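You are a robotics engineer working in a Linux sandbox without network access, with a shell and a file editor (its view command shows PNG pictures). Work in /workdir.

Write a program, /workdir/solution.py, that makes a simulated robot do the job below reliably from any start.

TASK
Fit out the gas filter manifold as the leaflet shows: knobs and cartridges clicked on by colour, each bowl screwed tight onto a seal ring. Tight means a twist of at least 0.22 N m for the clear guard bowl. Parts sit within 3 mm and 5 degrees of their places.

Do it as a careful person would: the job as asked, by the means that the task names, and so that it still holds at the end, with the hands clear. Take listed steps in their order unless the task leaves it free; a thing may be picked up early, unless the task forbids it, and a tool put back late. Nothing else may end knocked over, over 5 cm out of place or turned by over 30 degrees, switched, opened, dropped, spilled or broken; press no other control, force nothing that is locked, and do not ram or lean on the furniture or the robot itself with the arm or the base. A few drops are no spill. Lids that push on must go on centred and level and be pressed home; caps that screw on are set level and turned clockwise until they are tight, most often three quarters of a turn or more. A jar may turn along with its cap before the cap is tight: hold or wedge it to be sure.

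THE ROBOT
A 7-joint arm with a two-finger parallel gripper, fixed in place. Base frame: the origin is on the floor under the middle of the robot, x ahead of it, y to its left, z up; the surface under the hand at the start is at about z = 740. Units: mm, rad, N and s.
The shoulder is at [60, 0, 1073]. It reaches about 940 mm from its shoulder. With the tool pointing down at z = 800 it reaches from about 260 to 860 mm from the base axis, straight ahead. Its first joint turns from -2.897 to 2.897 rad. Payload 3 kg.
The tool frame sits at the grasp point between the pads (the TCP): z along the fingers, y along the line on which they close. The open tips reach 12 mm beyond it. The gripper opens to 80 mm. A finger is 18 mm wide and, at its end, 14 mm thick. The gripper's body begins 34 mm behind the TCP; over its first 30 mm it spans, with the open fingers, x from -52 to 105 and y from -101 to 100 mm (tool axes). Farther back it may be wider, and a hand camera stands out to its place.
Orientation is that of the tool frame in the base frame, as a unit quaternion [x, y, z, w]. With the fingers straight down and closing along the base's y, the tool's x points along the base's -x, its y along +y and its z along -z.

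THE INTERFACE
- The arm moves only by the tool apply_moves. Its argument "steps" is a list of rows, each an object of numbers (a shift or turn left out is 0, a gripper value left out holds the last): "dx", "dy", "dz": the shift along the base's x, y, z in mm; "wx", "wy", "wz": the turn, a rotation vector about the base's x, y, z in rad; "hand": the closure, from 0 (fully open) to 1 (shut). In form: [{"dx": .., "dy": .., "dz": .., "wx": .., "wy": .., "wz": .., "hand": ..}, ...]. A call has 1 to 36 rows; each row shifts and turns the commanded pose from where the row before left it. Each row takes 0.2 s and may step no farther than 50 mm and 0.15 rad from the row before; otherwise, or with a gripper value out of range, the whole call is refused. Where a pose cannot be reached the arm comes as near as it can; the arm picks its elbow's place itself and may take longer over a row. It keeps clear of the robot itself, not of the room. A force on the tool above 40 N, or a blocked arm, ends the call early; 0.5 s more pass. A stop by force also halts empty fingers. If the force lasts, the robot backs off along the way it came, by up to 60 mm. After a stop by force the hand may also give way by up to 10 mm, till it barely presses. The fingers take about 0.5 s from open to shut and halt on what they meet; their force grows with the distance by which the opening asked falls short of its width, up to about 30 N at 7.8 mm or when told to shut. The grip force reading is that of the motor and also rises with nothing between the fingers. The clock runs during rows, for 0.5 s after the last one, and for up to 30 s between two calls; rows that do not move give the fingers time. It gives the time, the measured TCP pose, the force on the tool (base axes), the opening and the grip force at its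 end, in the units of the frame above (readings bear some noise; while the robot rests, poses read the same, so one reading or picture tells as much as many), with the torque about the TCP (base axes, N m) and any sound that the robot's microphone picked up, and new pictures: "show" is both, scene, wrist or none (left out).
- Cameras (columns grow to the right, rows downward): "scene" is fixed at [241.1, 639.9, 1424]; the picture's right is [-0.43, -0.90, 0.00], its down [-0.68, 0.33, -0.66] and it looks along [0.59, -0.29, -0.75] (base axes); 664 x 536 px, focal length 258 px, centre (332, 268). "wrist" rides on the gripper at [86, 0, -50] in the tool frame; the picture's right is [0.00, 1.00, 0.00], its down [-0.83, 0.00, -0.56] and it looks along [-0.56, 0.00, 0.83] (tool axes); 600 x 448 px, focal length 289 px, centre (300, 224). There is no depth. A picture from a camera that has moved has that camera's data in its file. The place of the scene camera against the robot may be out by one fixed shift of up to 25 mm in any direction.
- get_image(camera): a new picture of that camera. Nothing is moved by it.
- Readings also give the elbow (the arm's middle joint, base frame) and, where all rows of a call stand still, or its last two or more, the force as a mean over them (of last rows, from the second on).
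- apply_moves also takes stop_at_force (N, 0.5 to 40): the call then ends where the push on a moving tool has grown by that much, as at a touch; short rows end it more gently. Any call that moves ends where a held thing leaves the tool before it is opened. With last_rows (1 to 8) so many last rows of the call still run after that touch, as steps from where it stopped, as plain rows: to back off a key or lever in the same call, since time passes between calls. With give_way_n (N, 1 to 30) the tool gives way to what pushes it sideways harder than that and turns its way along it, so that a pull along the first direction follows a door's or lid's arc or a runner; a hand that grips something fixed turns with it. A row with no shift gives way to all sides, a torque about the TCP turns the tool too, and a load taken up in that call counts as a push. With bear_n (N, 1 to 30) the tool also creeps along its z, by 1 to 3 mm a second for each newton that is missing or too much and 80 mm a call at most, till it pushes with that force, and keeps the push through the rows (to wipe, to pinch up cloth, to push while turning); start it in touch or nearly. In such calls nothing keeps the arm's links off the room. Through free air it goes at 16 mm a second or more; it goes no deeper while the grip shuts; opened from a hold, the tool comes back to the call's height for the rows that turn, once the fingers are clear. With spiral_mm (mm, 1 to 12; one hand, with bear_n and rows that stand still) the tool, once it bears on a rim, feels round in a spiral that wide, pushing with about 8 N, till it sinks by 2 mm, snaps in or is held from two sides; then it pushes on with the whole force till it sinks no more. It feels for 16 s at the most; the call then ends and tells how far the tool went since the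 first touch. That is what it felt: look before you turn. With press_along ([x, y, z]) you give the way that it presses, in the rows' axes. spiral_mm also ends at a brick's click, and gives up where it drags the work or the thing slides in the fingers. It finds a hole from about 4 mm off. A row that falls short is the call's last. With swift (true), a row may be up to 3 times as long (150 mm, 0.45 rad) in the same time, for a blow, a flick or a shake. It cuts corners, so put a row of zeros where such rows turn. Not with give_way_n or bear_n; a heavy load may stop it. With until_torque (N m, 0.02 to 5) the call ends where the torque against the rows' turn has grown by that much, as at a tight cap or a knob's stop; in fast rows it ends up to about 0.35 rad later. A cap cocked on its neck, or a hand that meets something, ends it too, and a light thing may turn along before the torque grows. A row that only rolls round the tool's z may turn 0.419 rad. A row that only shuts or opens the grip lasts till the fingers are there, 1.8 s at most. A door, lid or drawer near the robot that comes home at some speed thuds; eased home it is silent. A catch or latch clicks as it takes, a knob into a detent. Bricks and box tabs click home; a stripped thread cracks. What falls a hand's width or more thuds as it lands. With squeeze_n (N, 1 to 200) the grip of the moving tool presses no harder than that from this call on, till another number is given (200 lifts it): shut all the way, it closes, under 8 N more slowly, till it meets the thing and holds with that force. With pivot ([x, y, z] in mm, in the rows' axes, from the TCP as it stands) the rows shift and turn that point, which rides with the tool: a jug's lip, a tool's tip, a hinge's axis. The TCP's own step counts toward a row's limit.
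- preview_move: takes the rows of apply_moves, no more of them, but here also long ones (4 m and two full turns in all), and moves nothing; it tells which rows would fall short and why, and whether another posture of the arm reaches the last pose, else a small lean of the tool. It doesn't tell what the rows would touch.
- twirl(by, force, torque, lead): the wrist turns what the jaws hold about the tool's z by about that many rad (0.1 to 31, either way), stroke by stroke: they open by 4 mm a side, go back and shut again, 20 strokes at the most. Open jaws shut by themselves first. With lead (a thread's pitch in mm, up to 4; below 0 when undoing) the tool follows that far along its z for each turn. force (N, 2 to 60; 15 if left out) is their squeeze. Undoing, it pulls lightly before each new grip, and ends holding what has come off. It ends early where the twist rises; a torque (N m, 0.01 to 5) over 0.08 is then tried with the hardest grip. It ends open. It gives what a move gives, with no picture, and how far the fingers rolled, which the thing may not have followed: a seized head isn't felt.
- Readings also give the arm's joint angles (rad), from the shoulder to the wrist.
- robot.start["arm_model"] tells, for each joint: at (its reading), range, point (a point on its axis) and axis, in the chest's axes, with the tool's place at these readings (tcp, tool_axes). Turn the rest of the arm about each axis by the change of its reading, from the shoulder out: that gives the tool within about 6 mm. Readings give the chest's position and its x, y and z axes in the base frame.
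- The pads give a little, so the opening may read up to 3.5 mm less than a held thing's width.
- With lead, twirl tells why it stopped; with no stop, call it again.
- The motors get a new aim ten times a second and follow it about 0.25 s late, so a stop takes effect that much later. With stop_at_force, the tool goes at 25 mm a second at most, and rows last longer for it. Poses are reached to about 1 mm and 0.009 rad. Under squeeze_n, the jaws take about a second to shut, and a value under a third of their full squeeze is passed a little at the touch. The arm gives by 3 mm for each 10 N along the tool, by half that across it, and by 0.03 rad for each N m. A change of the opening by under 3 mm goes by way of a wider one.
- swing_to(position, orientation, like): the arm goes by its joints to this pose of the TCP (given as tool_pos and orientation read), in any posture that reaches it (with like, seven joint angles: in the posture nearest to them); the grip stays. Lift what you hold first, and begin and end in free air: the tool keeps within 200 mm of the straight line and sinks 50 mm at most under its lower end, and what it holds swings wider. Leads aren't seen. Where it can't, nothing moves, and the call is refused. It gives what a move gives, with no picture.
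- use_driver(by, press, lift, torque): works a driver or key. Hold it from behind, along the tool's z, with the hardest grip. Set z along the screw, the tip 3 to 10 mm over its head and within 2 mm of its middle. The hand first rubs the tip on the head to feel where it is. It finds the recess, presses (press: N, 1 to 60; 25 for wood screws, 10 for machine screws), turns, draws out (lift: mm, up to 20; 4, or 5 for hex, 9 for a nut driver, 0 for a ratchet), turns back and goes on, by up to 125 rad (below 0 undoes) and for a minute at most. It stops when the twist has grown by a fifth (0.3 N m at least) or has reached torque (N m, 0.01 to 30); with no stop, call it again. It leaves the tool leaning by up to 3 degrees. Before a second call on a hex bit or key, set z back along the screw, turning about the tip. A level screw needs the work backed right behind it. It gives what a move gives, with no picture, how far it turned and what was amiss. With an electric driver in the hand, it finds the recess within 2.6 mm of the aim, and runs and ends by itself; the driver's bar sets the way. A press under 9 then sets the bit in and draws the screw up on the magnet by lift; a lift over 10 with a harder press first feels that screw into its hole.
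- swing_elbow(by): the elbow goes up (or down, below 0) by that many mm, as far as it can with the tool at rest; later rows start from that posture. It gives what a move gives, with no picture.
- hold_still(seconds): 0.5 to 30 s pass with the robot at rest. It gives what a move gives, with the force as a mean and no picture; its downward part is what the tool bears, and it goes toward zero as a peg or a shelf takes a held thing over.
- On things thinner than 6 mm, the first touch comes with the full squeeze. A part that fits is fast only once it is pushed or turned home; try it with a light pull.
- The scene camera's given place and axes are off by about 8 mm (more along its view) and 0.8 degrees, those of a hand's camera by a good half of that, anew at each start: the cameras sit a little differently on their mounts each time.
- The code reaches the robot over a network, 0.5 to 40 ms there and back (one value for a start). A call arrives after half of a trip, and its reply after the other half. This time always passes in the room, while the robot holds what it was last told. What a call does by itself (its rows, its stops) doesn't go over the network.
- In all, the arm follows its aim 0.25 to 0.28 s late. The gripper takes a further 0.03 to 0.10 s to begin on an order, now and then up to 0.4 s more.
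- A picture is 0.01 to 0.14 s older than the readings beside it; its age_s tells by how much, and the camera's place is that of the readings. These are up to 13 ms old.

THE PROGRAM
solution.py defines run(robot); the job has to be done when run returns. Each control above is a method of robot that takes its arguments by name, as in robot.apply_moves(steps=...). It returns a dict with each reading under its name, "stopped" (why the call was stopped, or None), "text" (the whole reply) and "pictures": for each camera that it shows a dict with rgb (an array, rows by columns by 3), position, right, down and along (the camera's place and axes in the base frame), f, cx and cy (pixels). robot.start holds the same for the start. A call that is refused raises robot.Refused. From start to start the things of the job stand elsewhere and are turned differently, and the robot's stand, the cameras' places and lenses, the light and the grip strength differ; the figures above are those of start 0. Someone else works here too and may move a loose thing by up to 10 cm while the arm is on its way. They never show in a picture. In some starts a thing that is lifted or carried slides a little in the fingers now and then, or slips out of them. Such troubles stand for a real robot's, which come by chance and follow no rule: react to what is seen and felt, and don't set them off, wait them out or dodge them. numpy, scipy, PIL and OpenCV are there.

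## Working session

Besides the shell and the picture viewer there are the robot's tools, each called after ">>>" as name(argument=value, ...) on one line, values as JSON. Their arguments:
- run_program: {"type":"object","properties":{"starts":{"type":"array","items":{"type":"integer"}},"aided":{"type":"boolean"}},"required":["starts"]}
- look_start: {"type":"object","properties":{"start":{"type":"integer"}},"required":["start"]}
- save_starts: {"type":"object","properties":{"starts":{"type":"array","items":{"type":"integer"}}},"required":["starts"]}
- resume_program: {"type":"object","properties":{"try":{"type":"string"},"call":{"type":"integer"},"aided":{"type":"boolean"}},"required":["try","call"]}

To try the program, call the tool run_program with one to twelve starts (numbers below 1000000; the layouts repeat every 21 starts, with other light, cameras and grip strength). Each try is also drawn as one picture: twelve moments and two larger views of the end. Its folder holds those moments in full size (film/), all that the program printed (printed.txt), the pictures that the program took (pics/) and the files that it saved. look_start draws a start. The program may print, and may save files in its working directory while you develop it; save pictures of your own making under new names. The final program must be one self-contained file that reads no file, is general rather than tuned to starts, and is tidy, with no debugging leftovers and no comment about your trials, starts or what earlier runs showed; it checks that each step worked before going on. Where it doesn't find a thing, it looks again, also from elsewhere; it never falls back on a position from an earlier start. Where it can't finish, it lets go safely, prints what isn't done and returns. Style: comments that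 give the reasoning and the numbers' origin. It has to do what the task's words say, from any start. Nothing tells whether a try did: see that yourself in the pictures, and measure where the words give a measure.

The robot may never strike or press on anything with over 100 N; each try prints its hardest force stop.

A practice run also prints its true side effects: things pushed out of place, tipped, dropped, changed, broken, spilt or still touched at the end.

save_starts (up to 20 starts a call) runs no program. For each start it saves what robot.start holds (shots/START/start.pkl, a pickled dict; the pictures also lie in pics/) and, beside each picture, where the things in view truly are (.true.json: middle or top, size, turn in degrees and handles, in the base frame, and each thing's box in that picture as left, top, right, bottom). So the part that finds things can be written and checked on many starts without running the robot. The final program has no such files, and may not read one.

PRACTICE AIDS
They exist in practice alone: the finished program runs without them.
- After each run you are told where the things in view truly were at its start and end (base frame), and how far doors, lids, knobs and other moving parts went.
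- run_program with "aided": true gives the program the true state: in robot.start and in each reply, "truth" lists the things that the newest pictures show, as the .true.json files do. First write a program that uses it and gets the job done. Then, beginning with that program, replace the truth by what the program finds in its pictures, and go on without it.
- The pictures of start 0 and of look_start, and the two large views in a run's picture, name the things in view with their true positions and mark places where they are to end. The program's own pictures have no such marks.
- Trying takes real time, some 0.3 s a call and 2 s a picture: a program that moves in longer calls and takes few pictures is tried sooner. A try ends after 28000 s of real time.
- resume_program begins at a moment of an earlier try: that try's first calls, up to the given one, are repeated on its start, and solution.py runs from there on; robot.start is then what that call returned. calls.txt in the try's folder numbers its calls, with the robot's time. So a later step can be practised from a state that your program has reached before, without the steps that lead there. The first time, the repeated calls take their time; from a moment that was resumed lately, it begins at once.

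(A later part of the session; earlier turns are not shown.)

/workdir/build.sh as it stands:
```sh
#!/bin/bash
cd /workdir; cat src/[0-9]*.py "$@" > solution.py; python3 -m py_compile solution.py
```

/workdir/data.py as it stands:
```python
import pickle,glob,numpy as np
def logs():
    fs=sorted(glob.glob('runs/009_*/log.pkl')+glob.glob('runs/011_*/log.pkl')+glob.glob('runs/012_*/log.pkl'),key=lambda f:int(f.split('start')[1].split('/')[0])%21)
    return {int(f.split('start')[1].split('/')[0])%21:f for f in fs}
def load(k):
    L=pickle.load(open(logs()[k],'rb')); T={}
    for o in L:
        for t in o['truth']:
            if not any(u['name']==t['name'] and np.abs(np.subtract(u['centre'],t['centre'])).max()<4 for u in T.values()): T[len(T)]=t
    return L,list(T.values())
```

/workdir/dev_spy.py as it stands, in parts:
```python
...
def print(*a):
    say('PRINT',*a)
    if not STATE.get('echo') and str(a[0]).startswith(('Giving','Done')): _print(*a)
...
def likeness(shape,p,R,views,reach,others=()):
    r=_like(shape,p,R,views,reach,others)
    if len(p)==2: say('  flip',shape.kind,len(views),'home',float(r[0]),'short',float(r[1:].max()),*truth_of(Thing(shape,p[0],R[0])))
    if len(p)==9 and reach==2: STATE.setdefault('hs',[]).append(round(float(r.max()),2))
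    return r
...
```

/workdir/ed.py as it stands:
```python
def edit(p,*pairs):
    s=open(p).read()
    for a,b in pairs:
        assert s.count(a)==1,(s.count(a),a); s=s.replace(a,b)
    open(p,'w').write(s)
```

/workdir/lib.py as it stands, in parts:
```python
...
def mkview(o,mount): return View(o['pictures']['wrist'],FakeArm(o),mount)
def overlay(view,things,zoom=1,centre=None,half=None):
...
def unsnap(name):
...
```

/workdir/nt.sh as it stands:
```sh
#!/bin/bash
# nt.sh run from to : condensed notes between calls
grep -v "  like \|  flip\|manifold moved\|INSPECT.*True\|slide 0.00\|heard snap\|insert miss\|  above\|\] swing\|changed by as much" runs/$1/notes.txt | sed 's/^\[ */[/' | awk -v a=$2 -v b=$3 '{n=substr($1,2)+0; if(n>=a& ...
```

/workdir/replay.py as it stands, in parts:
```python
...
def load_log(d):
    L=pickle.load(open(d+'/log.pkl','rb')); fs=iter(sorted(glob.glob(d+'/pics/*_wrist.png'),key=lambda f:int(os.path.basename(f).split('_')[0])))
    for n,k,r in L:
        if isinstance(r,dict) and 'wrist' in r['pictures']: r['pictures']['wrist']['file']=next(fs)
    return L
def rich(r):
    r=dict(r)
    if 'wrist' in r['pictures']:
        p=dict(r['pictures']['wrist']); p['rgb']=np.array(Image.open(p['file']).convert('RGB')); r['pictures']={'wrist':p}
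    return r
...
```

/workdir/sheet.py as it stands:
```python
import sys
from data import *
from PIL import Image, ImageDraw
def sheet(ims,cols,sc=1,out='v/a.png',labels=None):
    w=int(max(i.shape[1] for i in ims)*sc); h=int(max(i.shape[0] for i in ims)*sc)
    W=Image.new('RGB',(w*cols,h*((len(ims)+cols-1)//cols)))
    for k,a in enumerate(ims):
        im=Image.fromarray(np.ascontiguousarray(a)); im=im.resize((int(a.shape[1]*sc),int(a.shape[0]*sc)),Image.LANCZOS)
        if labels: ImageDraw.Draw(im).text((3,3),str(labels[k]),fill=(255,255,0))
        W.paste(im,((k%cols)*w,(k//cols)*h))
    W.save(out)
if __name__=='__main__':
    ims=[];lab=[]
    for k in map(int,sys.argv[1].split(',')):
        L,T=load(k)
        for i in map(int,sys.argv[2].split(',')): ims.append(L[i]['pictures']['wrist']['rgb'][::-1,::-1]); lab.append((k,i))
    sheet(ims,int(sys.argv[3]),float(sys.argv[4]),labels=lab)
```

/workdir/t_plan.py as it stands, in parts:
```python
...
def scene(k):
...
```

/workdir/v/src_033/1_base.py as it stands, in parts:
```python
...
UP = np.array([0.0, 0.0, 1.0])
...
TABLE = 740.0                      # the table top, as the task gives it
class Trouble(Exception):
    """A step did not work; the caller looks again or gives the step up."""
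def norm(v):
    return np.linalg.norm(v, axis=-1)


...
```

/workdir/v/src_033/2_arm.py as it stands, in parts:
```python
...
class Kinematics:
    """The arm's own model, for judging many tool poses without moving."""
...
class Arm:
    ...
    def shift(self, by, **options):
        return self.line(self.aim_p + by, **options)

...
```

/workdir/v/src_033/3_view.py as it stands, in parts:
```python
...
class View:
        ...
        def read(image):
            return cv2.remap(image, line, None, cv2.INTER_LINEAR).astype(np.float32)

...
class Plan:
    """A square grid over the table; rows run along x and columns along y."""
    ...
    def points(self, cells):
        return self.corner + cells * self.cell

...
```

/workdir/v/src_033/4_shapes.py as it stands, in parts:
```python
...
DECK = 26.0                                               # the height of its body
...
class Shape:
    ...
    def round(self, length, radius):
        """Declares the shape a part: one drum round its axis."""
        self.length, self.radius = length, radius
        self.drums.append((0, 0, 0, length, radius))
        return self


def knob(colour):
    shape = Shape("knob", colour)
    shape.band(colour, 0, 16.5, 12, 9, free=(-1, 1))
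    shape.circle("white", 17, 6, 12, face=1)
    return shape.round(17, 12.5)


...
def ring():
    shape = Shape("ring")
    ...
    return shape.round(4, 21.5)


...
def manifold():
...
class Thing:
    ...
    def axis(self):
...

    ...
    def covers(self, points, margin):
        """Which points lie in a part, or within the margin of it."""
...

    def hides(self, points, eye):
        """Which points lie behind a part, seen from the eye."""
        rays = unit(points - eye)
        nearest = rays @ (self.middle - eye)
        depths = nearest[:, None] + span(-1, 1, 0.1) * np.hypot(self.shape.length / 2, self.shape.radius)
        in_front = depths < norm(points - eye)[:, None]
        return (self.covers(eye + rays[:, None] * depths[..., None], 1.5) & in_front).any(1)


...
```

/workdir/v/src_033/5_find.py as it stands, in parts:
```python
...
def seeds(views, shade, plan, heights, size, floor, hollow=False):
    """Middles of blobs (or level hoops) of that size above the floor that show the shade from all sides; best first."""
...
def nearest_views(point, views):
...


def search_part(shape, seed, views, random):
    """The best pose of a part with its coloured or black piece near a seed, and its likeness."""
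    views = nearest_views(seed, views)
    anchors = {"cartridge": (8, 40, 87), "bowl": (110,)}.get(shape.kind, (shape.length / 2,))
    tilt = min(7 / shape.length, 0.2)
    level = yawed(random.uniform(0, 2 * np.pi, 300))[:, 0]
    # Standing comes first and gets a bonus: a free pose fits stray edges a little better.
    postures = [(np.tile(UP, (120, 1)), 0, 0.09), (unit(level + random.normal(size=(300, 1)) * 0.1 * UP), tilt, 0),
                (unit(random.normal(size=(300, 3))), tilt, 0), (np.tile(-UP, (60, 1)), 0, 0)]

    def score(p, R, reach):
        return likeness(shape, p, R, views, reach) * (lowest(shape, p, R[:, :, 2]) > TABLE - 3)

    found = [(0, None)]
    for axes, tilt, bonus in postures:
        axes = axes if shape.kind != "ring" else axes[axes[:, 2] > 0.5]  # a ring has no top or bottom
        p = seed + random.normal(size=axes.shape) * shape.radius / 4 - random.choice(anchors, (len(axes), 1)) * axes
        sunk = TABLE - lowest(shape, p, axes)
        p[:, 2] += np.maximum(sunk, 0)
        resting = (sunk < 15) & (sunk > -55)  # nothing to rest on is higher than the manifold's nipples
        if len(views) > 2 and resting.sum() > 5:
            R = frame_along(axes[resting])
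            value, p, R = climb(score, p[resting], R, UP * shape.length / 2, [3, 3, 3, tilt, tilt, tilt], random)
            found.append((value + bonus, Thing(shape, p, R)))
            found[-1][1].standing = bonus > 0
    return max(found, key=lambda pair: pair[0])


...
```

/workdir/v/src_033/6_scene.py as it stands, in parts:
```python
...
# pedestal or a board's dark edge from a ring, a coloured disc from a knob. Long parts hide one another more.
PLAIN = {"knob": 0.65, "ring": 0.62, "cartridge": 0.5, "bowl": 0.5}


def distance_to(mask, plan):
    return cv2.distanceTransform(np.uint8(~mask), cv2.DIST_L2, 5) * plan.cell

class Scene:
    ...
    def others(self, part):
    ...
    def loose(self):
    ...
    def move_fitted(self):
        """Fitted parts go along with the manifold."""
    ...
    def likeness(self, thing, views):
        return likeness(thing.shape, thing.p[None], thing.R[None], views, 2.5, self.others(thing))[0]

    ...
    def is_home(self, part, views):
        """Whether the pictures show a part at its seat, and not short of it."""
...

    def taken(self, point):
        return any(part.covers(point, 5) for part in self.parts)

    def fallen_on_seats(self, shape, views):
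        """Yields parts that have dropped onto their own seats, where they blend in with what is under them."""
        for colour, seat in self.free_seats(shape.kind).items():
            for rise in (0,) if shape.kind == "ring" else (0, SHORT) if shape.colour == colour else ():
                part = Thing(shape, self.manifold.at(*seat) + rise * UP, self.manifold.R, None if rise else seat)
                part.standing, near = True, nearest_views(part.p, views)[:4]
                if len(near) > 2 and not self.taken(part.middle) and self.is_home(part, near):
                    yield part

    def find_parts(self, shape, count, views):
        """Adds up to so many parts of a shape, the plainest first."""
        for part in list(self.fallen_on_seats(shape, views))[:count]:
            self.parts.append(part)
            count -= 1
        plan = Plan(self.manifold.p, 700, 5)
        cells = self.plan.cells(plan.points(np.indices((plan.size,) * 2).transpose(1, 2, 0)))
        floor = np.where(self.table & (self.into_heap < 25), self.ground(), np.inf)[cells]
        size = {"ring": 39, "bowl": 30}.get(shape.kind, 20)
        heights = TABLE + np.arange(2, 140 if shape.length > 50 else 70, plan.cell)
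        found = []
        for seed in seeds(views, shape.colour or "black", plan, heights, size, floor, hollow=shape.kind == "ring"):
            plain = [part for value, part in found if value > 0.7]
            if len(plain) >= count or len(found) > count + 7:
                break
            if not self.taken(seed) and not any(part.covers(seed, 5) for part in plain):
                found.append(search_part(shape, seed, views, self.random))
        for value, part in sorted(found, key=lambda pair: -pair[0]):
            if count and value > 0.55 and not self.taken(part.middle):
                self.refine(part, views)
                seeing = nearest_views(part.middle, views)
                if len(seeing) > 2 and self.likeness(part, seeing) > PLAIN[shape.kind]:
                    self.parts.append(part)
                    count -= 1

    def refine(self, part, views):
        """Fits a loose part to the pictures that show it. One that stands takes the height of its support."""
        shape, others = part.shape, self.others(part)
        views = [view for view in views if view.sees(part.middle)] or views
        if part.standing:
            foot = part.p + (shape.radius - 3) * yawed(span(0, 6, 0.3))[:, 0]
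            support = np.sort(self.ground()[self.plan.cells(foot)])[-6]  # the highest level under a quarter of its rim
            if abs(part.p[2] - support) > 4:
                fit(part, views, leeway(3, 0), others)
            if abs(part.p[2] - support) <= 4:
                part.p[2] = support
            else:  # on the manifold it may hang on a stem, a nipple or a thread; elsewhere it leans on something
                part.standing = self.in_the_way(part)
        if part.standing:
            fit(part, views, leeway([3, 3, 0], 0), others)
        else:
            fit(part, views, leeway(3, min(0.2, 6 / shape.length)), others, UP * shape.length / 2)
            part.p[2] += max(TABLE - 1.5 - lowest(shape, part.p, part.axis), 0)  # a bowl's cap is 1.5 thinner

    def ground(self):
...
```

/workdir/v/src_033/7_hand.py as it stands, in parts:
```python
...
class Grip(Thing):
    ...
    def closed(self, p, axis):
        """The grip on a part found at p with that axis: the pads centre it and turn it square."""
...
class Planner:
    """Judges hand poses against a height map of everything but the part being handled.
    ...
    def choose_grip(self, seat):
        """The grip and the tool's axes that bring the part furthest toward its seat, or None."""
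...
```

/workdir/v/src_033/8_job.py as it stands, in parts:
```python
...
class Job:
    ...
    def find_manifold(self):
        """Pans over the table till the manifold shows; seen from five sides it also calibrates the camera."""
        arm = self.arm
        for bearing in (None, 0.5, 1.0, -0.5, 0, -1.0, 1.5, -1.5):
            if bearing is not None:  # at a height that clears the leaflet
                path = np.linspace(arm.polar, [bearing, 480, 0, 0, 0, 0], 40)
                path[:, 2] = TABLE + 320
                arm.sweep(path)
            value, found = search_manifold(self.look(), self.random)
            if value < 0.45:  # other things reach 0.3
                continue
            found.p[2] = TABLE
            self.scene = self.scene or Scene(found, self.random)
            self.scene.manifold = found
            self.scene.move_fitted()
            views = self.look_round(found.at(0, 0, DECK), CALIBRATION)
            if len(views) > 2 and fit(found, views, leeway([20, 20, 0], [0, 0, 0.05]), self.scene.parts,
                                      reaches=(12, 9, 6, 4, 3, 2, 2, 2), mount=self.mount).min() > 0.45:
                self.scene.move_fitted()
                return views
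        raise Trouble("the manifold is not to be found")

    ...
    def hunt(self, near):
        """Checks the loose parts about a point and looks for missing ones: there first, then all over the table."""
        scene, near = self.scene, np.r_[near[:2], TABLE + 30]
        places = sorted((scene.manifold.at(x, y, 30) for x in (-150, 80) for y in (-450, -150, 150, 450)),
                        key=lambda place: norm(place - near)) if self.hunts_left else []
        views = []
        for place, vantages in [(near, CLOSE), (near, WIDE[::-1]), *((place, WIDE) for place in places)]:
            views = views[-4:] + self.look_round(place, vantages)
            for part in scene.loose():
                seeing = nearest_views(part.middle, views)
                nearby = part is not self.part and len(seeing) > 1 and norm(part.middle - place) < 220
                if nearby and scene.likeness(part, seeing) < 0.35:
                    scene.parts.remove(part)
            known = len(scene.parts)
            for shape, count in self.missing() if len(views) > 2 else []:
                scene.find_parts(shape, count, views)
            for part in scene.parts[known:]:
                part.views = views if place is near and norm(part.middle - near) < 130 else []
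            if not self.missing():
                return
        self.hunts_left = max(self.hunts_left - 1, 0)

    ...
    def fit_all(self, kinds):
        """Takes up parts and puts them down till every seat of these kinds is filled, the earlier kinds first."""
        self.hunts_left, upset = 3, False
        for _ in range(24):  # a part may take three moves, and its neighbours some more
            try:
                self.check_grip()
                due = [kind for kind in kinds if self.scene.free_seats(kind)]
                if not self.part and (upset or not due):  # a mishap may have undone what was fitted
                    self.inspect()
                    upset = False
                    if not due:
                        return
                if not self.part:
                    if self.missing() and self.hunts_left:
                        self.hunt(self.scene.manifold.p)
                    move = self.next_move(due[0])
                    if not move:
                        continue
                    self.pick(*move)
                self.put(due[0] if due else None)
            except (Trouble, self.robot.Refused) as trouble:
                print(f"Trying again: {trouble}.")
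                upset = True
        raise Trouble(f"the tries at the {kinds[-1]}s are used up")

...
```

```bash
cd /workdir && for s in 216; do echo "=== $s"; n=$(grep -m1 "INJECTED" runs/033_start$s/notes.txt | sed 's/^\[ *//' | cut -d' ' -f1); ./nt.sh 033_start$s $n 2100 | grep -v "held\|HUNT\|GOAL seat\|gripped" | head -60| cut -c1-140; done; grep -h -A3 "PICK ring.*18.0, 2" runs/033_*/notes.txt | grep "PICK\|PRINT" | cut -c1-150 | head
```

```text
=== 216
[237 383] INJECTED DROP [-19, -5, 68]
[372 544] found orange knob [-36, 0, 40] True err [-0.9, 0, -0.5] tilt 0.00 / 0 missing 1
[372 544] PRINT Trying again: the ring is not in the fingers.
[502 708] found orange knob [-36, 0, 40] True err [-0.9, -0.1, -0.5] tilt 0.00 / 0 missing 1
[502 708] PICK ring [-91, 311, 20] slant 15 skew 0.00 [0, 0, 2] [0, 0, 11.7] R730 out0.3 sd-0.0 roll-0.1
[515 737] INJECTED DROP [66, -132, 68]
[653 901] found ring [54, -126, 19] False err [-1, 0.2, -0.2] tilt 57.70 / 57 missing 1
[653 901] PRINT Trying again: the ring is not in the fingers.
[665 919] PICK green cartridge [73, -262, 47] slant 0 skew 0.00 [0, 0, 82] [0, 0, 3] R621 out0.0 sd0.0 roll0.0
[678 940] GOAL stand [-153, 111, 47] 0
[688 960] PICK ring [55, -126, 19] slant 53 skew 0.00 [0, 0, 2] [0, 0, 11.7] R620 out-0.2 sd-0.1 roll-1.0
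[699 979] GOAL stand [-126, -131, 14] 34
[711 1002] PICK ring [-125, -131, 2] slant 0 skew 0.00 [0, 0, 2] [0, 0, 11.7] R443 out0.0 sd0.0 roll-0.0
[729 1031] INJECTED DROP [-71, 15, 68]
[746 1048] found ring [-18, -6, 41] False err [-0.6, -0.9, -0.1] tilt 40.00 / 39 missing 0
[746 1048] PRINT Trying again: the ring is not in the fingers.
[758 1065] PICK ring [-18, -6, 41] slant 0 skew 0.00 [0, 0, 2] [0, 0, 8.3] R593 out-0.5 sd0.5 roll-0.7
[769 1087] GOAL stand [-156, 18, 2] 0
[778 1103] PICK ring [-156, 18, 2] slant 0 skew 0.00 [0, 0, 2] [0, 0, 11.7] R481 out0.0 sd0.0 roll0.2
[793 1128] INJECTED DROP [-66, 71, 68]
[810 1146] found ring [-63, 68, 19] False err [-0.5, -0.5, -0.6] tilt 63.00 / 62 missing 0
[810 1146] PRINT Trying again: the ring is not in the fingers.
[822 1162] PICK ring [-63, 69, 19] slant -15 skew 0.94 [0, -18, 2] [0, 0, 11.7] R588 out0.0 sd0.3 roll0.8
[832 1178] GOAL stand [-157, 19, 21] 77
[841 1193] PICK ring [-156, 18, 2] slant 0 skew 0.00 [0, 0, 2] [0, 0, 11.7] R482 out0.0 sd0.0 roll0.2
[858 1212] found ring [-155, 1, 2] True err [-0.7, -0.8, 0] tilt 0.00 / 0 missing 0
[858 1212] PRINT Trying again: the ring was not where it had been.
[870 1227] PICK ring [-155, 0, 2] slant 0 skew 0.00 [0, 0, 2] [0, 0, 11.7] R473 out0.0 sd0.0 roll0.2
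[899 1275] SEATED ring
[899 1275] PICK ring [-64, 15, 19] slant -53 skew 0.00 [0, 0, 2] [-5, 0, 11.7] R552 out0.1 sd-0.1 roll-0.5
[912 1294] GOAL stand [-150, -66, 8] 17
[921 1312] PICK ring [-150, -66, 2] slant 0 skew 0.00 [0, 0, 2] [0, 0, 11.7] R444 out0.0 sd0.0 roll0.1
[953 1364] SEATED ring
[953 1364] PICK ring [-97, 385, 20] slant 0 skew 0.00 [0, 0, 2] [0, 0, 8.3] R789 out0.0 sd0.0 roll-1.2
[982 1412] SEATED ring
[995 1427] PRINT Done: all knobs, rings, cartridges and bowls are fitted.
[996 1429] END real 1520.07
[ 778   1103] PICK ring [-156.0, 18.0, 2.0] slant 0 skew 0.00 [0.0, 0.0, 2.0] [0.0, 0.0, 11.7] R481 out0.0 sd0.0 roll0.2
[ 822   1162] PICK ring [-63.0, 69.0, 19.0] slant -15 skew 0.94 [0.0, -18.0, 2.0] [0.0, 0.0, 11.7] R588 out0.0 sd0.3 roll0.8
[ 841   1193] PICK ring [-156.0, 18.0, 2.0] slant 0 skew 0.00 [0.0, 0.0, 2.0] [0.0, 0.0, 11.7] R482 out0.0 sd0.0 roll0.2
[ 397    578] PICK ring [-3.0, -62.0, 28.0] slant 0 skew 0.00 [0.0, 18.0, 2.0] [0.0, 0.0, 11.7] R553 out0.0 sd0.0 roll0.8
```

```bash
cd /workdir && ./nt.sh 033_start218 0 350 | grep -v "held\|GOAL seat\|gripped" | cut -c1-150; ./nt.sh 033_start218 457 541 | cut -c1-150; grep -n "^\[ 4[6-9]\|^\[ 5[0-4]" runs/033_start218/notes.txt | grep "like ring" | cut -c1-120; ls runs/033_start218/pics | sed -n '1,400p' | tr '\n' ' ' | sed 's/_wrist.png//g' | cut -c1-900; cat t_rep.py replay.py snap.py
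```

```text
[17 18] calibration shares [97, 97, 97, 99, 97]
[42 47] SURVEY 12 mount [-1.1, 0.6, -0.3] [-0.8, 1.8, -5.7] ['green cartridge:91', 'orange knob:30']
[42 47] HUNT [94, -144, 13] ['green cartridge']
[60 80] found green cartridge [94, -145, 13] False err [0, -0.6, -0.1] tilt 91.20 / 90 missing 0
[60 80] PICK green cartridge [94, -145, 13] slant 90 skew 0.00 [0, 0, 47] [0, 0, 3] R661 out-0.0 sd-0.0 roll0.1
[69 99] GOAL lay [-152, 83, 13] 90
[78 118] PICK blue knob [-68, -317, 18] slant 0 skew 0.00 [0, 0, 8.5] [0, 0, 6.5] R527 out0.0 sd0.0 roll0.1
[108 168] SEATED blue knob
[108 168] PICK green knob [-91, -432, 8] slant -15 skew 0.00 [0, 0, 12] [0, 0, 9] R555 out-0.1 sd0.2 roll-1.0
[137 215] SEATED green knob
[137 215] HUNT [-136, -206, 14] ['orange knob']
[147 228] found orange knob [-136, -206, 14] False err [0.4, 0.4, 0.9] tilt 29.10 / 31 missing 0
[147 228] PICK orange knob [-136, -206, 14] slant -30 skew 0.00 [0, 0, 12] [0, 0, 6.5] R434 out-0.0 sd-0.0 roll0.1
[158 252] GOAL stand [-151, -59, 8] 0
[167 266] PICK orange knob [-150, -59, 8] slant 0 skew 0.00 [0, 0, 8.5] [0, 0, 6.5] R428 out0.0 sd0.0 roll0.0
[174 276] HUNT [-150, -59, 8] ['orange knob']
[184 289] found orange knob [-104, -109, 8] True err [0.4, -0.4, 0.5] tilt 0.00 / 0 missing 0
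[184 289] PRINT Trying again: the orange knob was not where it had been.
[196 304] PICK orange knob [-103, -109, 8] slant 0 skew 0.00 [0, 0, 8.5] [0, 0, 6.5] R466 out0.0 sd0.0 roll-0.1
[218 343] SEATED orange knob
[234 361] PICK ring [-80, 285, 20] slant 0 skew 0.00 [0, 0, 2] [0, 0, 11.7] R654 out0.0 sd0.0 roll-1.0
[249 386] HUNT [-94, 215, 111] ['ring']
[323 472] found ring [-99, 188, 20] False err [4.1, -29, -0.3] tilt 22.70 / 0 missing 0
[323 472] PRINT Trying again: the ring is not in the fingers.
[335 488] PICK ring [-78, 359, 20] slant -15 skew 0.00 [0, 0, 2] [0, 0, 11.7] R706 out0.1 sd-0.3 roll1.8
[457 665] SEATED ring
[457 665] HUNT [-99, 188, 20] ['ring']
[540 764] found ring [-99, 188, 19] False err [4.3, -28.8, -0.6] tilt 23.50 / 0 missing 0
[540 764] HUNT [-99, 188, 19] ['ring']
186:[ 473    682]   like ring 0.74 err [-0.4, -1.0, 0.0] tilt 0.00 / 0
189:[ 473    682]   like ring 0.42 err [-103.8, 110.5, -8.6] tilt 2.40 / 0
190:[ 473    682]   like ring 0.38 err [-50.8, 57.0, -9.5] tilt 6.00 / 0
192:[ 489    699]   like ring 0.76 err [-0.4, -1.0, 0.0] tilt 0.00 / 0
195:[ 489    699]   like ring 0.43 err [-103.9, 110.5, -7.2] tilt 2.20 / 0
196:[ 489    699]   like ring 0.41 err [-50.9, 56.6, -9.6] tilt 8.00 / 0
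198:[ 504    716]   like ring 0.78 err [-0.4, -1.0, 0.0] tilt 0.00 / 0
201:[ 516    732]   like ring 0.77 err [-0.4, -1.0, 0.0] tilt 0.00 / 0
207:[ 540    764]   like ring 0.85 err [4.3, -28.8, -0.6] tilt 23.50 / 0
000_scene.json 000_scene.png 000_wrist.json 000 002_wrist.json 002 005_wrist.json 005 009_wrist.json 009 012_wrist.json 012 016_wrist.json 016 020_wrist.json 020 025_wrist.json 025 028_wrist.json 028 032_wrist.json 032 035_wrist.json 035 039_wrist.json 039 042_wrist.json 042 046_wrist.json 046 049_wrist.json 049 058_wrist.json 058 061_wrist.json 061 065_wrist.json 065 072_wrist.json 072 077_wrist.json 077 080_wrist.json 080 089_wrist.json 089 091_wrist.json 091 1001_wrist.json 1001 1004_wrist.json 1004 1007_wrist.json 1007 1010_wrist.json 1010 1016_wrist.json 1016 1019_wrist.json 1019 101_wrist.json 101 1022_wrist.json 1022 1025_wrist.json 1025 1029_wrist.json 1029 1032_wrist.json 1032 1035_wrist.json 1035 1041_wrist.json 1041 1048_wrist.json 1048 104_wrist.json 104 1051_wrist.json 1051 1054_wrist.json 1054 1057_wrist.json 1057 1060_wrist.json 1060 1063_wrist.json 1063 1066_wrist.json 10
# dev: replays runs with the current src; prints the notes near the end
import sys
from replay import *
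for a in sys.argv[1:]:
    d,n,k=(a.split(':')+['8'])[:3]
    ns=replay('runs/'+d,int(n),own=False,echo=False); print('==',d); print('\n'.join(l[:200] for l in ns['NOTES'][-int(k):]),flush=True)
# dev: replay(rundir, upto) re-runs the program on the logged replies; returns its namespace (ns['JOB'] is the Job)
import pickle,glob,os,sys,numpy as np
from PIL import Image
class Stop(BaseException): pass
def load_log(d):
    L=pickle.load(open(d+'/log.pkl','rb')); fs=iter(sorted(glob.glob(d+'/pics/*_wrist.png'),key=lambda f:int(os.path.basename(f).split('_')[0])))
    for n,k,r in L:
        if isinstance(r,dict) and 'wrist' in r['pictures']: r['pictures']['wrist']['file']=next(fs)
    return L
def rich(r):
    r=dict(r)
    if 'wrist' in r['pictures']:
        p=dict(r['pictures']['wrist']); p['rgb']=np.array(Image.open(p['file']).convert('RGB')); r['pictures']={'wrist':p}
    return r
class Fake:
    class Refused(Exception): pass
    def __init__(s,L,upto): s.L,s.i,s.upto=L,0,upto; s.start=rich(L[0][2])
    def __getattr__(s,name):
        def call(**k):
            s.i+=1
            if s.i>s.upto or s.i>=len(s.L): raise Stop
            n,_,r=s.L[s.i]
            if n!=name: print('DIVERGED at',s.i,n,name); raise Stop
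            if isinstance(r,str): raise s.Refused(r)
            return rich(r)
        return call
def replay(d,upto,own=True,echo=True,patch=''):
    src=open(d+'/solution.py').read() if own else ''.join(open(f).read() for f in sorted(glob.glob('/workdir/src/[0-9]*.py'))+['/workdir/dev_spy.py'])
    open('/workdir/_replay.py','w').write(src)
    ns={}; exec(compile(src,'/workdir/_replay.py','exec'),ns); exec(patch,ns); ns['STATE']['echo']=True
    if not echo: ns['_print']=lambda *a:None
    ns['wrap'](ns['Job'],'run',before=lambda j:ns.update(JOB=j))
    try: ns['run'](Fake(load_log(d),upto))
    except Stop: pass
    return ns
# dev: snap.py run call -> replays a run to that call and pickles the scene as plain data (v/snap_run_call.pkl)
import sys,pickle
from replay import *
d,n=sys.argv[1],int(sys.argv[2])
ns=replay('runs/'+d,n,echo=False); j=ns['JOB']; s=j.scene
th=lambda t:dict(kind=t.shape.kind,colour=t.shape.colour,p=t.p,R=t.R,standing=t.standing,seat=t.seat,drums=t.shape.drums)
pickle.dump(dict(mount=j.mount,manifold=th(s.manifold),boards=[th(b) for b in s.boards],parts=[th(q) for q in s.parts],failures=s.failures,
  maps={k:getattr(s,k) for k in('table','bare','heaps','into_heap')},corner=s.plan.corner,grip=j.grip and th(j.grip)),open(f'v/snap_{d}_{n}.pkl','wb'))
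```

```bash
cd /workdir && (python3 snap.py 033_start218 457 & (python3 snap.py 033_start214 207; python3 snap.py 033_start219 185); wait; python3 snap.py 033_start216 237) 2>&1 | tail; cat src/3_view.py
```

```text
# ---------------------------------------------------------------------------
# Pictures of the hand camera
# ---------------------------------------------------------------------------

SHADES = ("green", "orange", "blue", "brass", "white", "black", "grey")
FULL = 40    # grey levels of a shade map that make one clear edge
TIPS = 12.3  # how far the fingers reach beyond the TCP


def finger_boxes(opening):
    """Low and high corners of the fingers in the tool frame; they thicken toward the palm."""
    inner = opening / 2
    boxes = [((-9.5, inner, -4), (9.5, inner + 14.5, TIPS)),
             ((-10.5, inner, -16), (10.5, inner + 22, -4)),
             ((-11, inner, -34), (11, inner + 28, -16))]
    return boxes + [((low[0], -high[1], low[2]), (high[0], -low[1], high[2])) for low, high in boxes]


def shade_maps(rgb):
    """How much each pixel looks like each of SHADES, and how much like the bare table."""
    level = np.log(cv2.GaussianBlur(rgb, (0, 0), 0.6) + 8)
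    red, blue, light = level[..., 0] - level[..., 1], level[..., 2] - level[..., 1], level.mean(2)
    # The blue table is the reference for colour cast and exposure. Against white
    # it reads 0.18 less red and 0.125 more blue than green, in log units.
    table = (red > -0.4) & (red < -0.05) & (blue - red > 0.12) & (np.abs(blue - 0.13) < 0.15) & (light > 4.3)
    if table.mean() > 0.03:
        red, blue = red - np.median(red[table]) - 0.18, blue - np.median(blue[table]) + 0.125
        light = light - np.median(light[table])
    else:
        light = light - np.median(light)
    green = ramp(-np.maximum(red, blue), 0.08, 0.35)
    orange = ramp(red, 0.25, 0.55)  # brass reads 0.22, the orange parts 0.6
    navy = ramp(blue, 0.25, 0.5)
    brass = ramp(-blue, 0.25, 0.7) * (1 - orange) * (1 - green)
    # In bright light the red of an orange face is cut off, and only its lack of blue still tells.
    orange = np.maximum(orange, ramp(rgb[..., 0], 235, 250) * ramp(-blue, 0.1, 0.3))
    plain = (1 - ramp(np.maximum(np.abs(red), np.abs(blue)), 0.28, 0.45)) * (1 - orange)
    grey = plain * ramp(blue - red, 0.24, 0.12)
    # Relative to the table, the boards read -0.25 in light and black plastic -0.6 or less.
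    white = plain * (np.clip(light + 0.8, 0, 1.3) / 0.3 + 0.7 * grey)
    black = plain * (np.clip(0.2 - light, 0, 1.4) / 0.35 + 0.7 * grey)
    maps = np.stack([1.5 * green, 1.5 * orange, 1.5 * navy, 1.5 * brass, white, black, 1.2 * grey])
    bare = plain * ramp(blue - red, 0.15, 0.23) * (light > -0.8)
    return (maps * FULL).astype(np.uint8), (bare * 255).astype(np.uint8)


class View:
    """One picture, with the camera's pose corrected by its mounting error."""

    def __init__(self, picture, arm, mount):
        self.rgb = np.array(picture["rgb"], np.uint8)
        self.maps, self.bare = shade_maps(self.rgb.astype(np.float32))
        self.f = picture["f"]
        self.centre = np.array([picture["cx"], picture["cy"]]) - 0.5  # pixel centres are whole numbers
        self.given_eye = np.array(picture["position"], float)
        self.given_axes = Rotation.from_matrix(np.array([picture[k] for k in ("right", "down", "along")]).T).as_matrix()
        self.in_front = [arm.p + grid(*zip(*box)) @ arm.R.T for box in finger_boxes(arm.width)]
        self.remount(mount)

    def remount(self, mount):
        """Places the camera, and masks what is in front. mount: its shift and rotation vector, in its own axes."""
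        self.eye = self.given_eye + self.given_axes @ mount[:3]
        self.axes = self.given_axes @ turn(mount[3:])
        hidden = np.ones(self.bare.shape, np.uint8)
        hidden[1:-1, 1:-1] = 0
        for corners in self.in_front:
            cv2.fillConvexPoly(hidden, cv2.convexHull(np.int32(np.round(self.project(corners)))), 1)
        self.open = cv2.dilate(hidden, np.ones((5, 5), np.uint8)) == 0

    def project(self, points):
        local = (points - self.eye) @ self.axes
        return self.f * local[..., :2] / np.maximum(local[..., 2:], 1e-3) + self.centre

    def pixels(self, points):
        """Row and column of each point; those outside land on the masked border."""
        rows, columns = self.open.shape
        column, row = np.moveaxis(np.clip(self.project(points) + 0.5, 0, [columns - 1, rows - 1]).astype(int), -1, 0)
        return row, column

    def sees(self, points):
        return self.open[self.pixels(points)]

    def black(self, points):
        """The boards read up to 2.5 edges on that map, black plastic 3.3 or more."""
        return self.maps[(SHADES.index("black"), *self.pixels(points))] > 2.8 * FULL

    def on_plane(self, image, plan, height):
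        """The image laid onto a level plane, in the cells of a Plan."""
        camera = np.array([[self.f, 0, self.centre[0]], [0, self.f, self.centre[1]], [0, 0, 1]])
        corner = np.r_[plan.corner, height] - self.eye
        warp = camera @ self.axes.T @ np.c_[[0, plan.cell, 0], [plan.cell, 0, 0], corner]
        laid = cv2.warpPerspective(image, warp, (plan.size, plan.size), flags=cv2.INTER_LINEAR | cv2.WARP_INVERSE_MAP)
        cells = np.arange(plan.size)
        laid[np.add.outer(cells * warp[2, 1], cells * warp[2, 0]) + warp[2, 2] < 1] = 0  # behind the camera
        return laid

    def contrast(self, points, normals, shades, reach):
        """How clearly each outline point parts its shade from the surroundings, and which are in sight."""
        inner = self.pixels(points - 2 * normals)  # no deeper, since some rims are 4 mm thin
        outer = self.pixels(points + reach * normals)
        step = self.maps[(shades, *inner)].astype(np.float32) - self.maps[(shades, *outer)] * normals.any(-1)
        return np.clip(step / FULL, -0.3, 1), self.open[inner] & self.open[outer]

    def edges(self, points, normals, shades, reach):
        """Offset in mm of the likeliest edge along each normal, its weight, and the pixels per mm."""
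        steps = np.arange(-reach - 2, reach + 2.01, 0.5)
        middle = self.project(points)
        stride = self.project(points + normals) - middle
        scale = np.maximum(norm(stride), 1e-6)
        line = (middle[:, None] + (stride / scale[:, None])[:, None] * steps[:, None]).astype(np.float32)

        def read(image):
            return cv2.remap(image, line, None, cv2.INTER_LINEAR).astype(np.float32)

        def slope(values):
            return ndimage.gaussian_filter1d(values, 1.4, axis=1, order=1, mode="nearest") * 2

        change = norm(slope(read(self.rgb)))
        shade = np.choose(shades[:, None], [read(layer) for layer in self.maps])
        fitting = ramp(-slope(shade), 0, 0.25 * FULL) + 0.05
        peak = (change >= np.roll(change, 1, 1)) & (change >= np.roll(change, -1, 1)) & (np.abs(steps) <= reach)
        merit = peak * np.sqrt(change) * fitting * np.exp(-(steps / reach) ** 2)
        best, each = merit.argmax(1).clip(1, len(steps) - 2), np.arange(len(points))
        before, at, after = (change[each, best + k] for k in (-1, 0, 1))
        offset = steps[best] + 0.25 * np.clip((after - before) / np.maximum(2 * at - before - after, 1e-6), -2, 2)
        in_sight = read(self.open.view(np.uint8))[each, best] > 0
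        weight = in_sight * peak[each, best] * ramp(at, 2, 12) * np.minimum(fitting[each, best] * 2, 1)
        return offset / scale, weight, scale


class Plan:
    """A square grid over the table; rows run along x and columns along y."""

    def __init__(self, centre, reach, cell):
        self.cell, self.size = cell, int(2 * reach / cell)
        self.corner = centre[:2] - reach

    def cells(self, points):
        index = np.clip((points[..., :2] - self.corner) / self.cell + 0.5, 0, self.size - 1).astype(int)
        return index[..., 0], index[..., 1]

    def points(self, cells):
        return self.corner + cells * self.cell

    def disc(self, radius):
        side = 2 * int(round(radius / self.cell)) + 1
        return cv2.getStructuringElement(cv2.MORPH_ELLIPSE, (side, side))
```

```bash
cd /workdir && cat > t_ringfind.py <<'EOF'
from lib import *
from replay import load_log,rich
def case(name,first,count):
    S,mount=unsnap(name); L=load_log('runs/'+name.rsplit('_',1)[0])
    rs=[r for i,(n,k,r) in enumerate(L) if i>first and isinstance(r,dict) and r.get('pictures')][:count]
    truth={}
    for r in rs:
        for t in r.get('truth',[]):
            if 'ring' in t['name']: truth[tuple(np.round(np.array(t['centre'])/3))]=t
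    return S,[mkview(rich(r),mount) for r in rs],list(truth.values())
CASES=[('033_start218_457',457,[-99,188,19]),('033_start214_207',210,[61,-12,21]),('033_start219_185',188,[-32,-6,41]),('033_start216_237',240,[-18,-6,41])]
if __name__=='__main__':
    rows=[]
    for name,first,at in CASES:
        S,V,T=case(name,first,4); c=S.manifold.at(*at); t=min(T,key=lambda t:norm(c-t['centre'])); print(name,t['centre'],t['tilt'],[str(q) for q in S.loose()])
        rows.append(np.concatenate([overlay(v,[],3,np.array(t['centre']),50) for v in V],1))
    Image=__import__('PIL.Image').Image; Image.fromarray(np.concatenate(rows)).save('/tmp/rings.png')
EOF
python3 t_ringfind.py
```

```text
033_start218_457 [150.0, 571.0, 759.0] 21 ['orange cartridge', 'blue cartridge', 'ring', 'bowl', 'bowl', 'bowl', 'green cartridge']
033_start214_207 [579.0, -370.0, 761.0] 72 ['green cartridge', 'orange cartridge', 'blue cartridge', 'ring', 'ring', 'bowl', 'bowl', 'bowl', 'ring']
033_start219_185 [578.0, 204.0, 781.0] 40 ['green cartridge', 'orange cartridge', 'blue cartridge', 'ring', 'ring', 'ring', 'bowl', 'bowl', 'bowl']
033_start216_237 [592.0, 255.0, 781.0] 39 ['green cartridge', 'orange cartridge', 'blue cartridge', 'ring', 'ring', 'ring', 'bowl', 'bowl', 'bowl']
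```

View /tmp/rings.png

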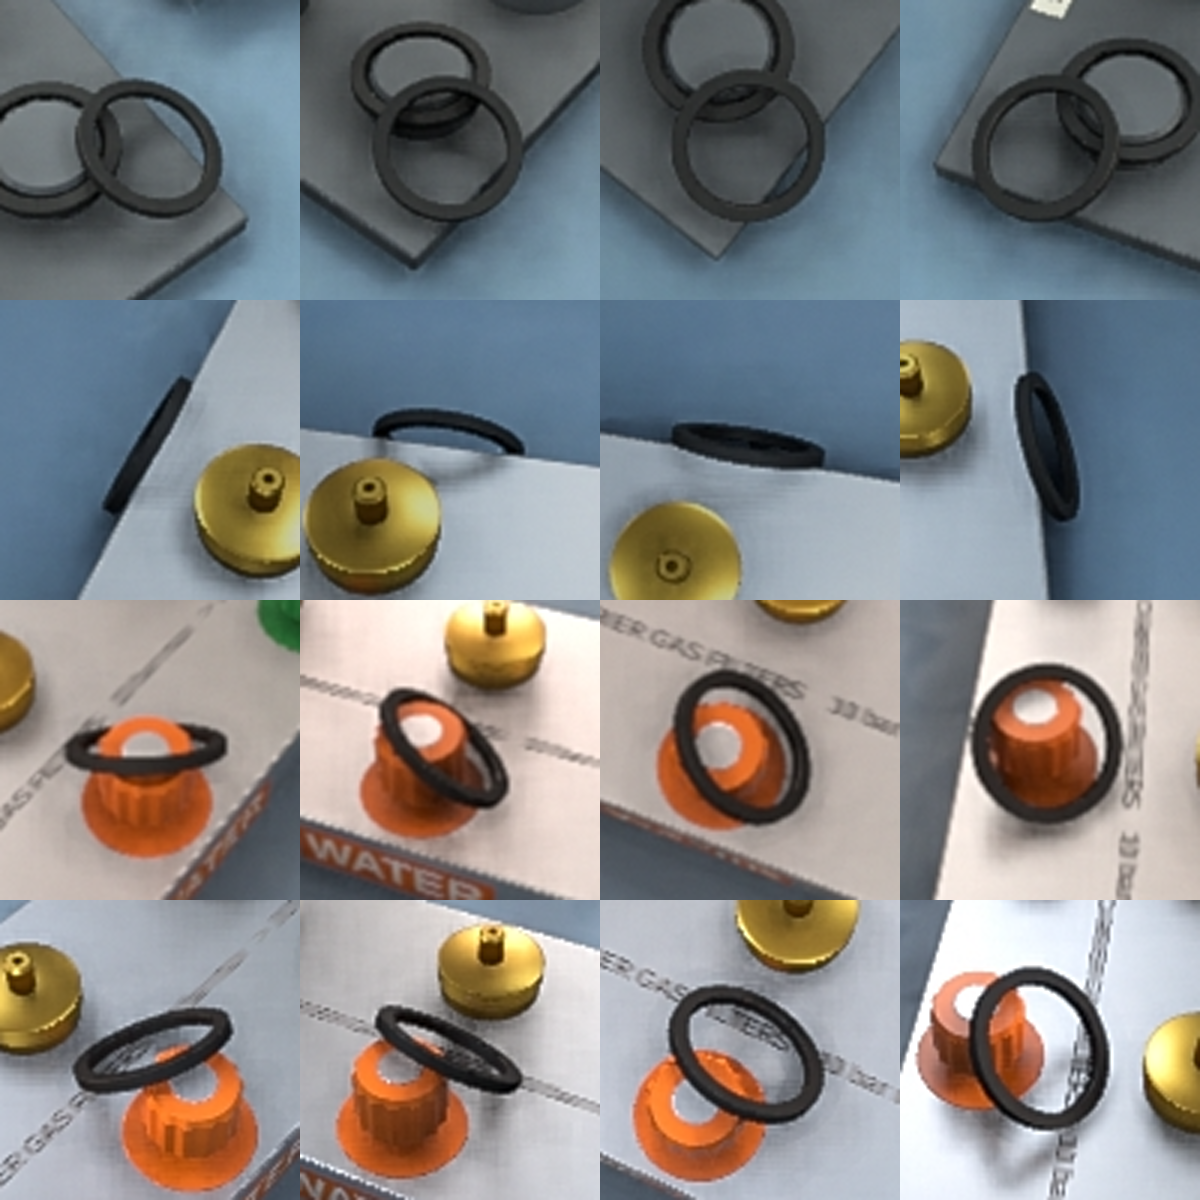

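```bash
cd /workdir && cat > t_rf2.py <<'EOF'
from t_ringfind import *
for name,first,at in CASES:
    S,V,T=case(name,first,4); c=S.manifold.at(*at); t=min(T,key=lambda t:norm(c-t['centre'])); c=np.array(t['centre'])
    S.parts=[q for q in S.parts if q.shape.kind!='ring' or q.seat or (norm(q.middle-c)>10 and 'start218' in name)]
    print('==',name,t['tilt'],'taken',S.taken(c),[(q.middle-S.manifold.p)@S.manifold.R for q in S.parts if q.shape.kind=='ring'])
    plan = Plan(S.manifold.p, 700, 5)
    cells = S.plan.cells(plan.points(np.indices((plan.size,) * 2).transpose(1, 2, 0)))
    floor = np.where(S.table & (S.into_heap < 25), S.ground(), np.inf)[cells]
    heights = TABLE + np.arange(2, 70, plan.cell)
    for size,hollow in ((39,True),(39,False),(56,False)):
        sd=seeds(V,'black',plan,heights,size,floor,hollow); sd=np.array([s for s in sd if not any(q.covers(s,5) for q in S.parts if q.shape.kind!='knob')]).reshape(-1,3)
        d=norm(sd-c); out=[]
        for i in np.flatnonzero(d<32)[:3]:
            r=[search_part(ring(),sd[i],V,np.random.default_rng(k)) for k in range(3)]
            out.append((int(i),round(d[i]),[(round(float(v),2),round(norm(q.middle-c))) for v,q in r]))
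        print(size,hollow,len(sd),out)
EOF
time python3 t_rf2.py
```

```text
== 033_start218_457 21 taken False [array([-82.28, 211.11,  20.  ]), array([ 25., -88.,  28.])]
39 True 217 [(29, 12, [(0.77, 4), (0.77, 3), (0.77, 2)]), (33, 5, [(0.78, 4), (0.77, 3), (0.77, 3)])]
39 False 38 [(0, 13, [(0.77, 3), (0.77, 3), (0.77, 3)])]
56 False 21 [(0, 13, [(0.77, 3), (0.77, 3), (0.77, 3)])]
== 033_start214_207 72 taken False []
39 True 116 [(1, 22, [(0.32, 19), (0.33, 20), (0.33, 19)]), (2, 20, [(0.53, 4), (0.29, 21), (0.39, 5)]), (4, 24, [(0.3, 23), (0.3, 24), (0.31, 18)])]
39 False 16 [(0, 6, [(0.6, 3), (0.61, 3), (0.45, 3)])]
56 False 8 [(0, 6, [(0.6, 3), (0.61, 3), (0.45, 3)])]
== 033_start219_185 40 taken True []
39 True 131 [(10, 12, [(0.85, 1), (0.86, 2), (0.85, 1)]), (12, 11, [(0.71, 3), (0.72, 4), (0.86, 1)])]
39 False 23 [(7, 13, [(0.75, 3), (0.86, 1), (0.68, 4)]), (11, 16, [(0.85, 1), (0.54, 4), (0.51, 10)])]
56 False 13 [(7, 9, [(0.85, 2), (0.79, 1), (0.81, 1)])]
== 033_start216_237 39 taken False []
39 True 111 [(9, 12, [(0.92, 2), (0.97, 2), (0.95, 2)]), (31, 12, [(0.89, 3), (0.94, 2), (0.92, 3)])]
39 False 22 [(5, 9, [(0.92, 2), (0.96, 2), (0.92, 2)])]
56 False 12 [(2, 2, [(0.89, 2), (0.96, 2), (0.93, 2)])]
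real	0m11.081s
user	0m10.952s
sys	0m0.095s
```

```bash
cd /workdir && cat > /tmp/e5.py <<'EOF'
from ed import edit
edit('src/6_scene.py',
('''    def taken(self, point):
        return any(part.covers(point, 5) for part in self.parts)
''','''    def taken(self, shape, middle):
        """Whether a known part leaves no room there for one of this shape. A ring may hang round a knob."""
        return any(part.covers(middle, 5) for part in self.parts if {shape.kind, part.shape.kind} != {"ring", "knob"})
'''),
('''not self.taken(part.middle) and self.is_home(part, near)''','''not self.taken(shape, part.middle) and self.is_home(part, near)'''),
('''        size = {"ring": 39, "bowl": 30}.get(shape.kind, 20)
''',''),
('''        for seed in seeds(views, shape.colour or "black", plan, heights, size, floor, hollow=shape.kind == "ring"):
            plain = [part for value, part in found if value > 0.7]
            if len(plain) >= count or len(found) > count + 7:
                break
            if not self.taken(seed) and not any(part.covers(seed, 5) for part in plain):
                found.append(search_part(shape, seed, views, self.random))
        for value, part in sorted(found, key=lambda pair: -pair[0]):
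            if count and value > 0.55 and not self.taken(part.middle):
''','''        for size, hollow in BLOBS[shape.kind]:
            enough = len(found) + count + 7
            for seed in seeds(views, shape.colour or "black", plan, heights, size, floor, hollow):
                plain = [part for value, part in found if value > 0.7 and not self.taken(shape, part.middle)]
                if len(plain) >= count or len(found) > enough:
                    break
                if not self.taken(shape, seed) and not any(part.covers(seed, 5) for part in plain):
                    found.append(search_part(shape, seed, views, self.random))
        for value, part in sorted(found, key=lambda pair: -pair[0]):
            if count and value > 0.55 and not self.taken(shape, part.middle):
'''),
('''"cartridge": 0.5, "bowl": 0.5}
''','''"cartridge": 0.5, "bowl": 0.5}
# The size of the coloured or black piece by which a part is spotted, and whether that is
# a level hoop. A ring that leans is spotted as a blob, blurred till its hole has closed.
BLOBS = {"knob": [(20, False)], "ring": [(39, True), (56, False)], "cartridge": [(20, False)], "bowl": [(30, False)]}
'''))
edit('src/5_find.py',
('''axes[axes[:, 2] > 0.5]  # a ring has no top or bottom''','''axes[axes[:, 2] > 0]  # a ring has no top or bottom'''))
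edit('src/8_job.py',
('''views if place is near and norm(part.middle - near) < 130 else []''','''views if norm(part.middle - near) < 130 else []'''),
('''        self.scene.move_fitted()
        arm.shift(50 * UP, step=8)
''','''        self.scene.move_fitted()
        self.hunts_left = max(self.hunts_left, 1)  # where it lay, it may have hidden a part that is missing
        arm.shift(50 * UP, step=8)
'''),
('''                        self.hunt(self.scene.manifold.p)
                    move =''','''                        self.hunt(self.scene.manifold.p)
                    elif all(part.shape.kind != due[0] for part in self.scene.loose()):
                        break
                    move ='''),
('''raise Trouble(f"the tries at the {kinds[-1]}s are used up")''','''raise Trouble(f"the searches and tries for the {kinds[-1]}s are used up")'''))
EOF
python3 -c "import sys; sys.path.insert(0,'/workdir'); exec(open('/tmp/e5.py').read())"; ./build.sh; awk 'length>120{print FILENAME": "FNR}' src/*; grep -n "taken(" src/* dev_spy.py | cut -c1-60
cat > t_rf3.py <<'EOF'
from t_ringfind import *
for name,first,at in CASES:
  for n in (4,8):
    S,V,T=case(name,first,n); c=S.manifold.at(*at); t=min(T,key=lambda t:norm(c-t['centre'])); c=np.array(t['centre'])
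    K=Kinematics(pickle.load(open('runs/'+name.rsplit('_',1)[0]+'/log.pkl','rb'))[0][2])
    base=[q for q in S.parts if q.shape.kind!='ring' or q.seat or (norm(q.middle-c)>10 and q.standing and q.p[2]<TABLE+20)]
    for k in range(2):
        S.parts=list(base); t0=time.time(); S.find_parts(ring(),1,V)
        print(name,n,sum(q.shape.kind=='ring' for q in base),[(q.middle-c,round(np.degrees(np.arccos(q.axis[2]))),t['tilt'],round(S.likeness(q,nearest_views(q.middle,V)),2)) for q in S.parts[len(base):]],round(time.time()-t0,1))
    if n==4 and len(S.parts)>len(base):
        q=S.parts[-1]; ch=Planner(S,K,q,False).choose_grip(None); how='normal'
        if not ch: ch=Planner(S,K,q,True).choose_grip(None); how='cramped'
        print('   ',how,ch and (np.array(ch[0].point),ch[0].axis,ch[1][:,2]))
EOF
python3 t_rf3.py
```

```text
src/6_scene.py:126:    def taken(self, shape, middle):
src/6_scene.py:136:                if len(near) > 2 and not 
src/6_scene.py:152:                plain = [part for value, 
src/6_scene.py:155:                if not self.taken(shape, 
src/6_scene.py:158:            if count and value > 0.55 and
033_start218_457 4 2 [(array([0.06, 0.  , 1.  ]), 0, 21, np.float64(0.69))] 2.8
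033_start218_457 4 2 [(array([ 0.29,  1.21, -7.  ]), 0, 21, np.float64(0.72))] 2.6
    cramped None
033_start218_457 8 2 [(array([ 0.37,  1.33, -7.  ]), 0, 21, np.float64(0.7))] 3.6
033_start218_457 8 2 [(array([ 0.39,  1.33, -7.  ]), 0, 21, np.float64(0.7))] 3.7
033_start214_207 4 3 [] 3.1
033_start214_207 4 3 [] 3.2
033_start214_207 8 3 [] 3.1
033_start214_207 8 3 [] 3.1
033_start219_185 4 3 [(array([ 0.04,  1.09, -0.24]), 43, 40, np.float64(0.91))] 2.6
033_start219_185 4 3 [(array([-0.1 ,  1.05, -0.26]), 43, 40, np.float64(0.94))] 2.6
    normal (array([0., 0., 2.]), array([-0.26,  0.  , -0.97]), array([-0.31,  0.35, -0.89]))
033_start219_185 8 3 [] 5.0
033_start219_185 8 3 [] 5.0
033_start216_237 4 3 [(array([-0.87, -0.63, -0.06]), 40, 39, np.float64(0.79))] 1.9
033_start216_237 4 3 [(array([-0.88, -0.64, -0.02]), 40, 39, np.float64(0.8))] 1.9
    normal (array([0., 0., 2.]), array([ 0.,  0., -1.]), array([-0.62,  0.19, -0.76]))
033_start216_237 8 3 [(array([-0.99, -0.62, -0.02]), 40, 39, np.float64(0.84))] 4.6
033_start216_237 8 3 [(array([-0.97, -0.64, -0.01]), 40, 39, np.float64(0.85))] 4.5
```

```bash
cd /workdir && cat > /tmp/e6.py <<'EOF'
from ed import edit
edit('src/4_shapes.py',
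('''        """Which points lie behind a part, seen from the eye."""
''','''        """Which points lie behind a part, or behind the manifold's body, seen from the eye."""
        if self.shape.slabs:
            points, eye = (points - self.p) @ self.R, (eye - self.p) @ self.R
            at_deck = points + (eye - points) * (DECK - points[:, 2:]) / (eye[2] - points[:, 2:])
            return (points[:, 2] < DECK - 3) & (np.abs(at_deck[:, :2]) < self.shape.slabs[0][1:3]).all(1)
'''))
edit('src/6_scene.py',
('''views, 2.5, self.others(thing))[0]''','''views, 2.5, [self.manifold, *self.others(thing)])[0]'''),
('''        shape, others = part.shape, self.others(part)
''','''        shape, others = part.shape, [self.manifold, *self.others(part)]
'''))
EOF
python3 -c "import sys; sys.path.insert(0,'/workdir'); exec(open('/tmp/e6.py').read())"; ./build.sh; awk 'length>120{print FILENAME": "FNR}' src/*; python3 t_rf3.py
```

```text
033_start218_457 4 2 [(array([0.06, 0.  , 1.  ]), 0, 21, np.float64(0.69))] 2.7
033_start218_457 4 2 [(array([ 0.29,  1.21, -7.  ]), 0, 21, np.float64(0.72))] 2.7
    cramped None
033_start218_457 8 2 [(array([ 0.37,  1.33, -7.  ]), 0, 21, np.float64(0.7))] 3.6
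033_start218_457 8 2 [(array([ 0.39,  1.33, -7.  ]), 0, 21, np.float64(0.7))] 3.7
033_start214_207 4 3 [(array([ 0.06, -0.27, -0.58]), 72, 72, np.float64(0.62))] 2.9
033_start214_207 4 3 [(array([ 0.03, -0.31, -0.6 ]), 72, 72, np.float64(0.63))] 3.0
    cramped (array([0., 0., 2.]), array([-0.87,  0.  , -0.5 ]), array([ 0.07,  0.4 , -0.91]))
033_start214_207 8 3 [(array([-0.06, -0.36, -0.57]), 73, 72, np.float64(0.63))] 3.1
033_start214_207 8 3 [(array([-0.05, -0.34, -0.54]), 73, 72, np.float64(0.63))] 3.1
033_start219_185 4 3 [(array([ 0.04,  1.09, -0.24]), 43, 40, np.float64(0.91))] 2.7
033_start219_185 4 3 [(array([-0.1 ,  1.05, -0.26]), 43, 40, np.float64(0.94))] 2.6
    normal (array([0., 0., 2.]), array([-0.26,  0.  , -0.97]), array([-0.31,  0.35, -0.89]))
033_start219_185 8 3 [] 4.5
033_start219_185 8 3 [] 4.4
033_start216_237 4 3 [(array([-0.87, -0.63, -0.06]), 40, 39, np.float64(0.79))] 1.8
033_start216_237 4 3 [(array([-0.88, -0.64, -0.02]), 40, 39, np.float64(0.8))] 1.8
    normal (array([0., 0., 2.]), array([ 0.,  0., -1.]), array([-0.62,  0.19, -0.76]))
033_start216_237 8 3 [(array([-0.99, -0.62, -0.02]), 40, 39, np.float64(0.84))] 4.1
033_start216_237 8 3 [(array([-0.97, -0.64, -0.01]), 40, 39, np.float64(0.85))] 4.0
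```

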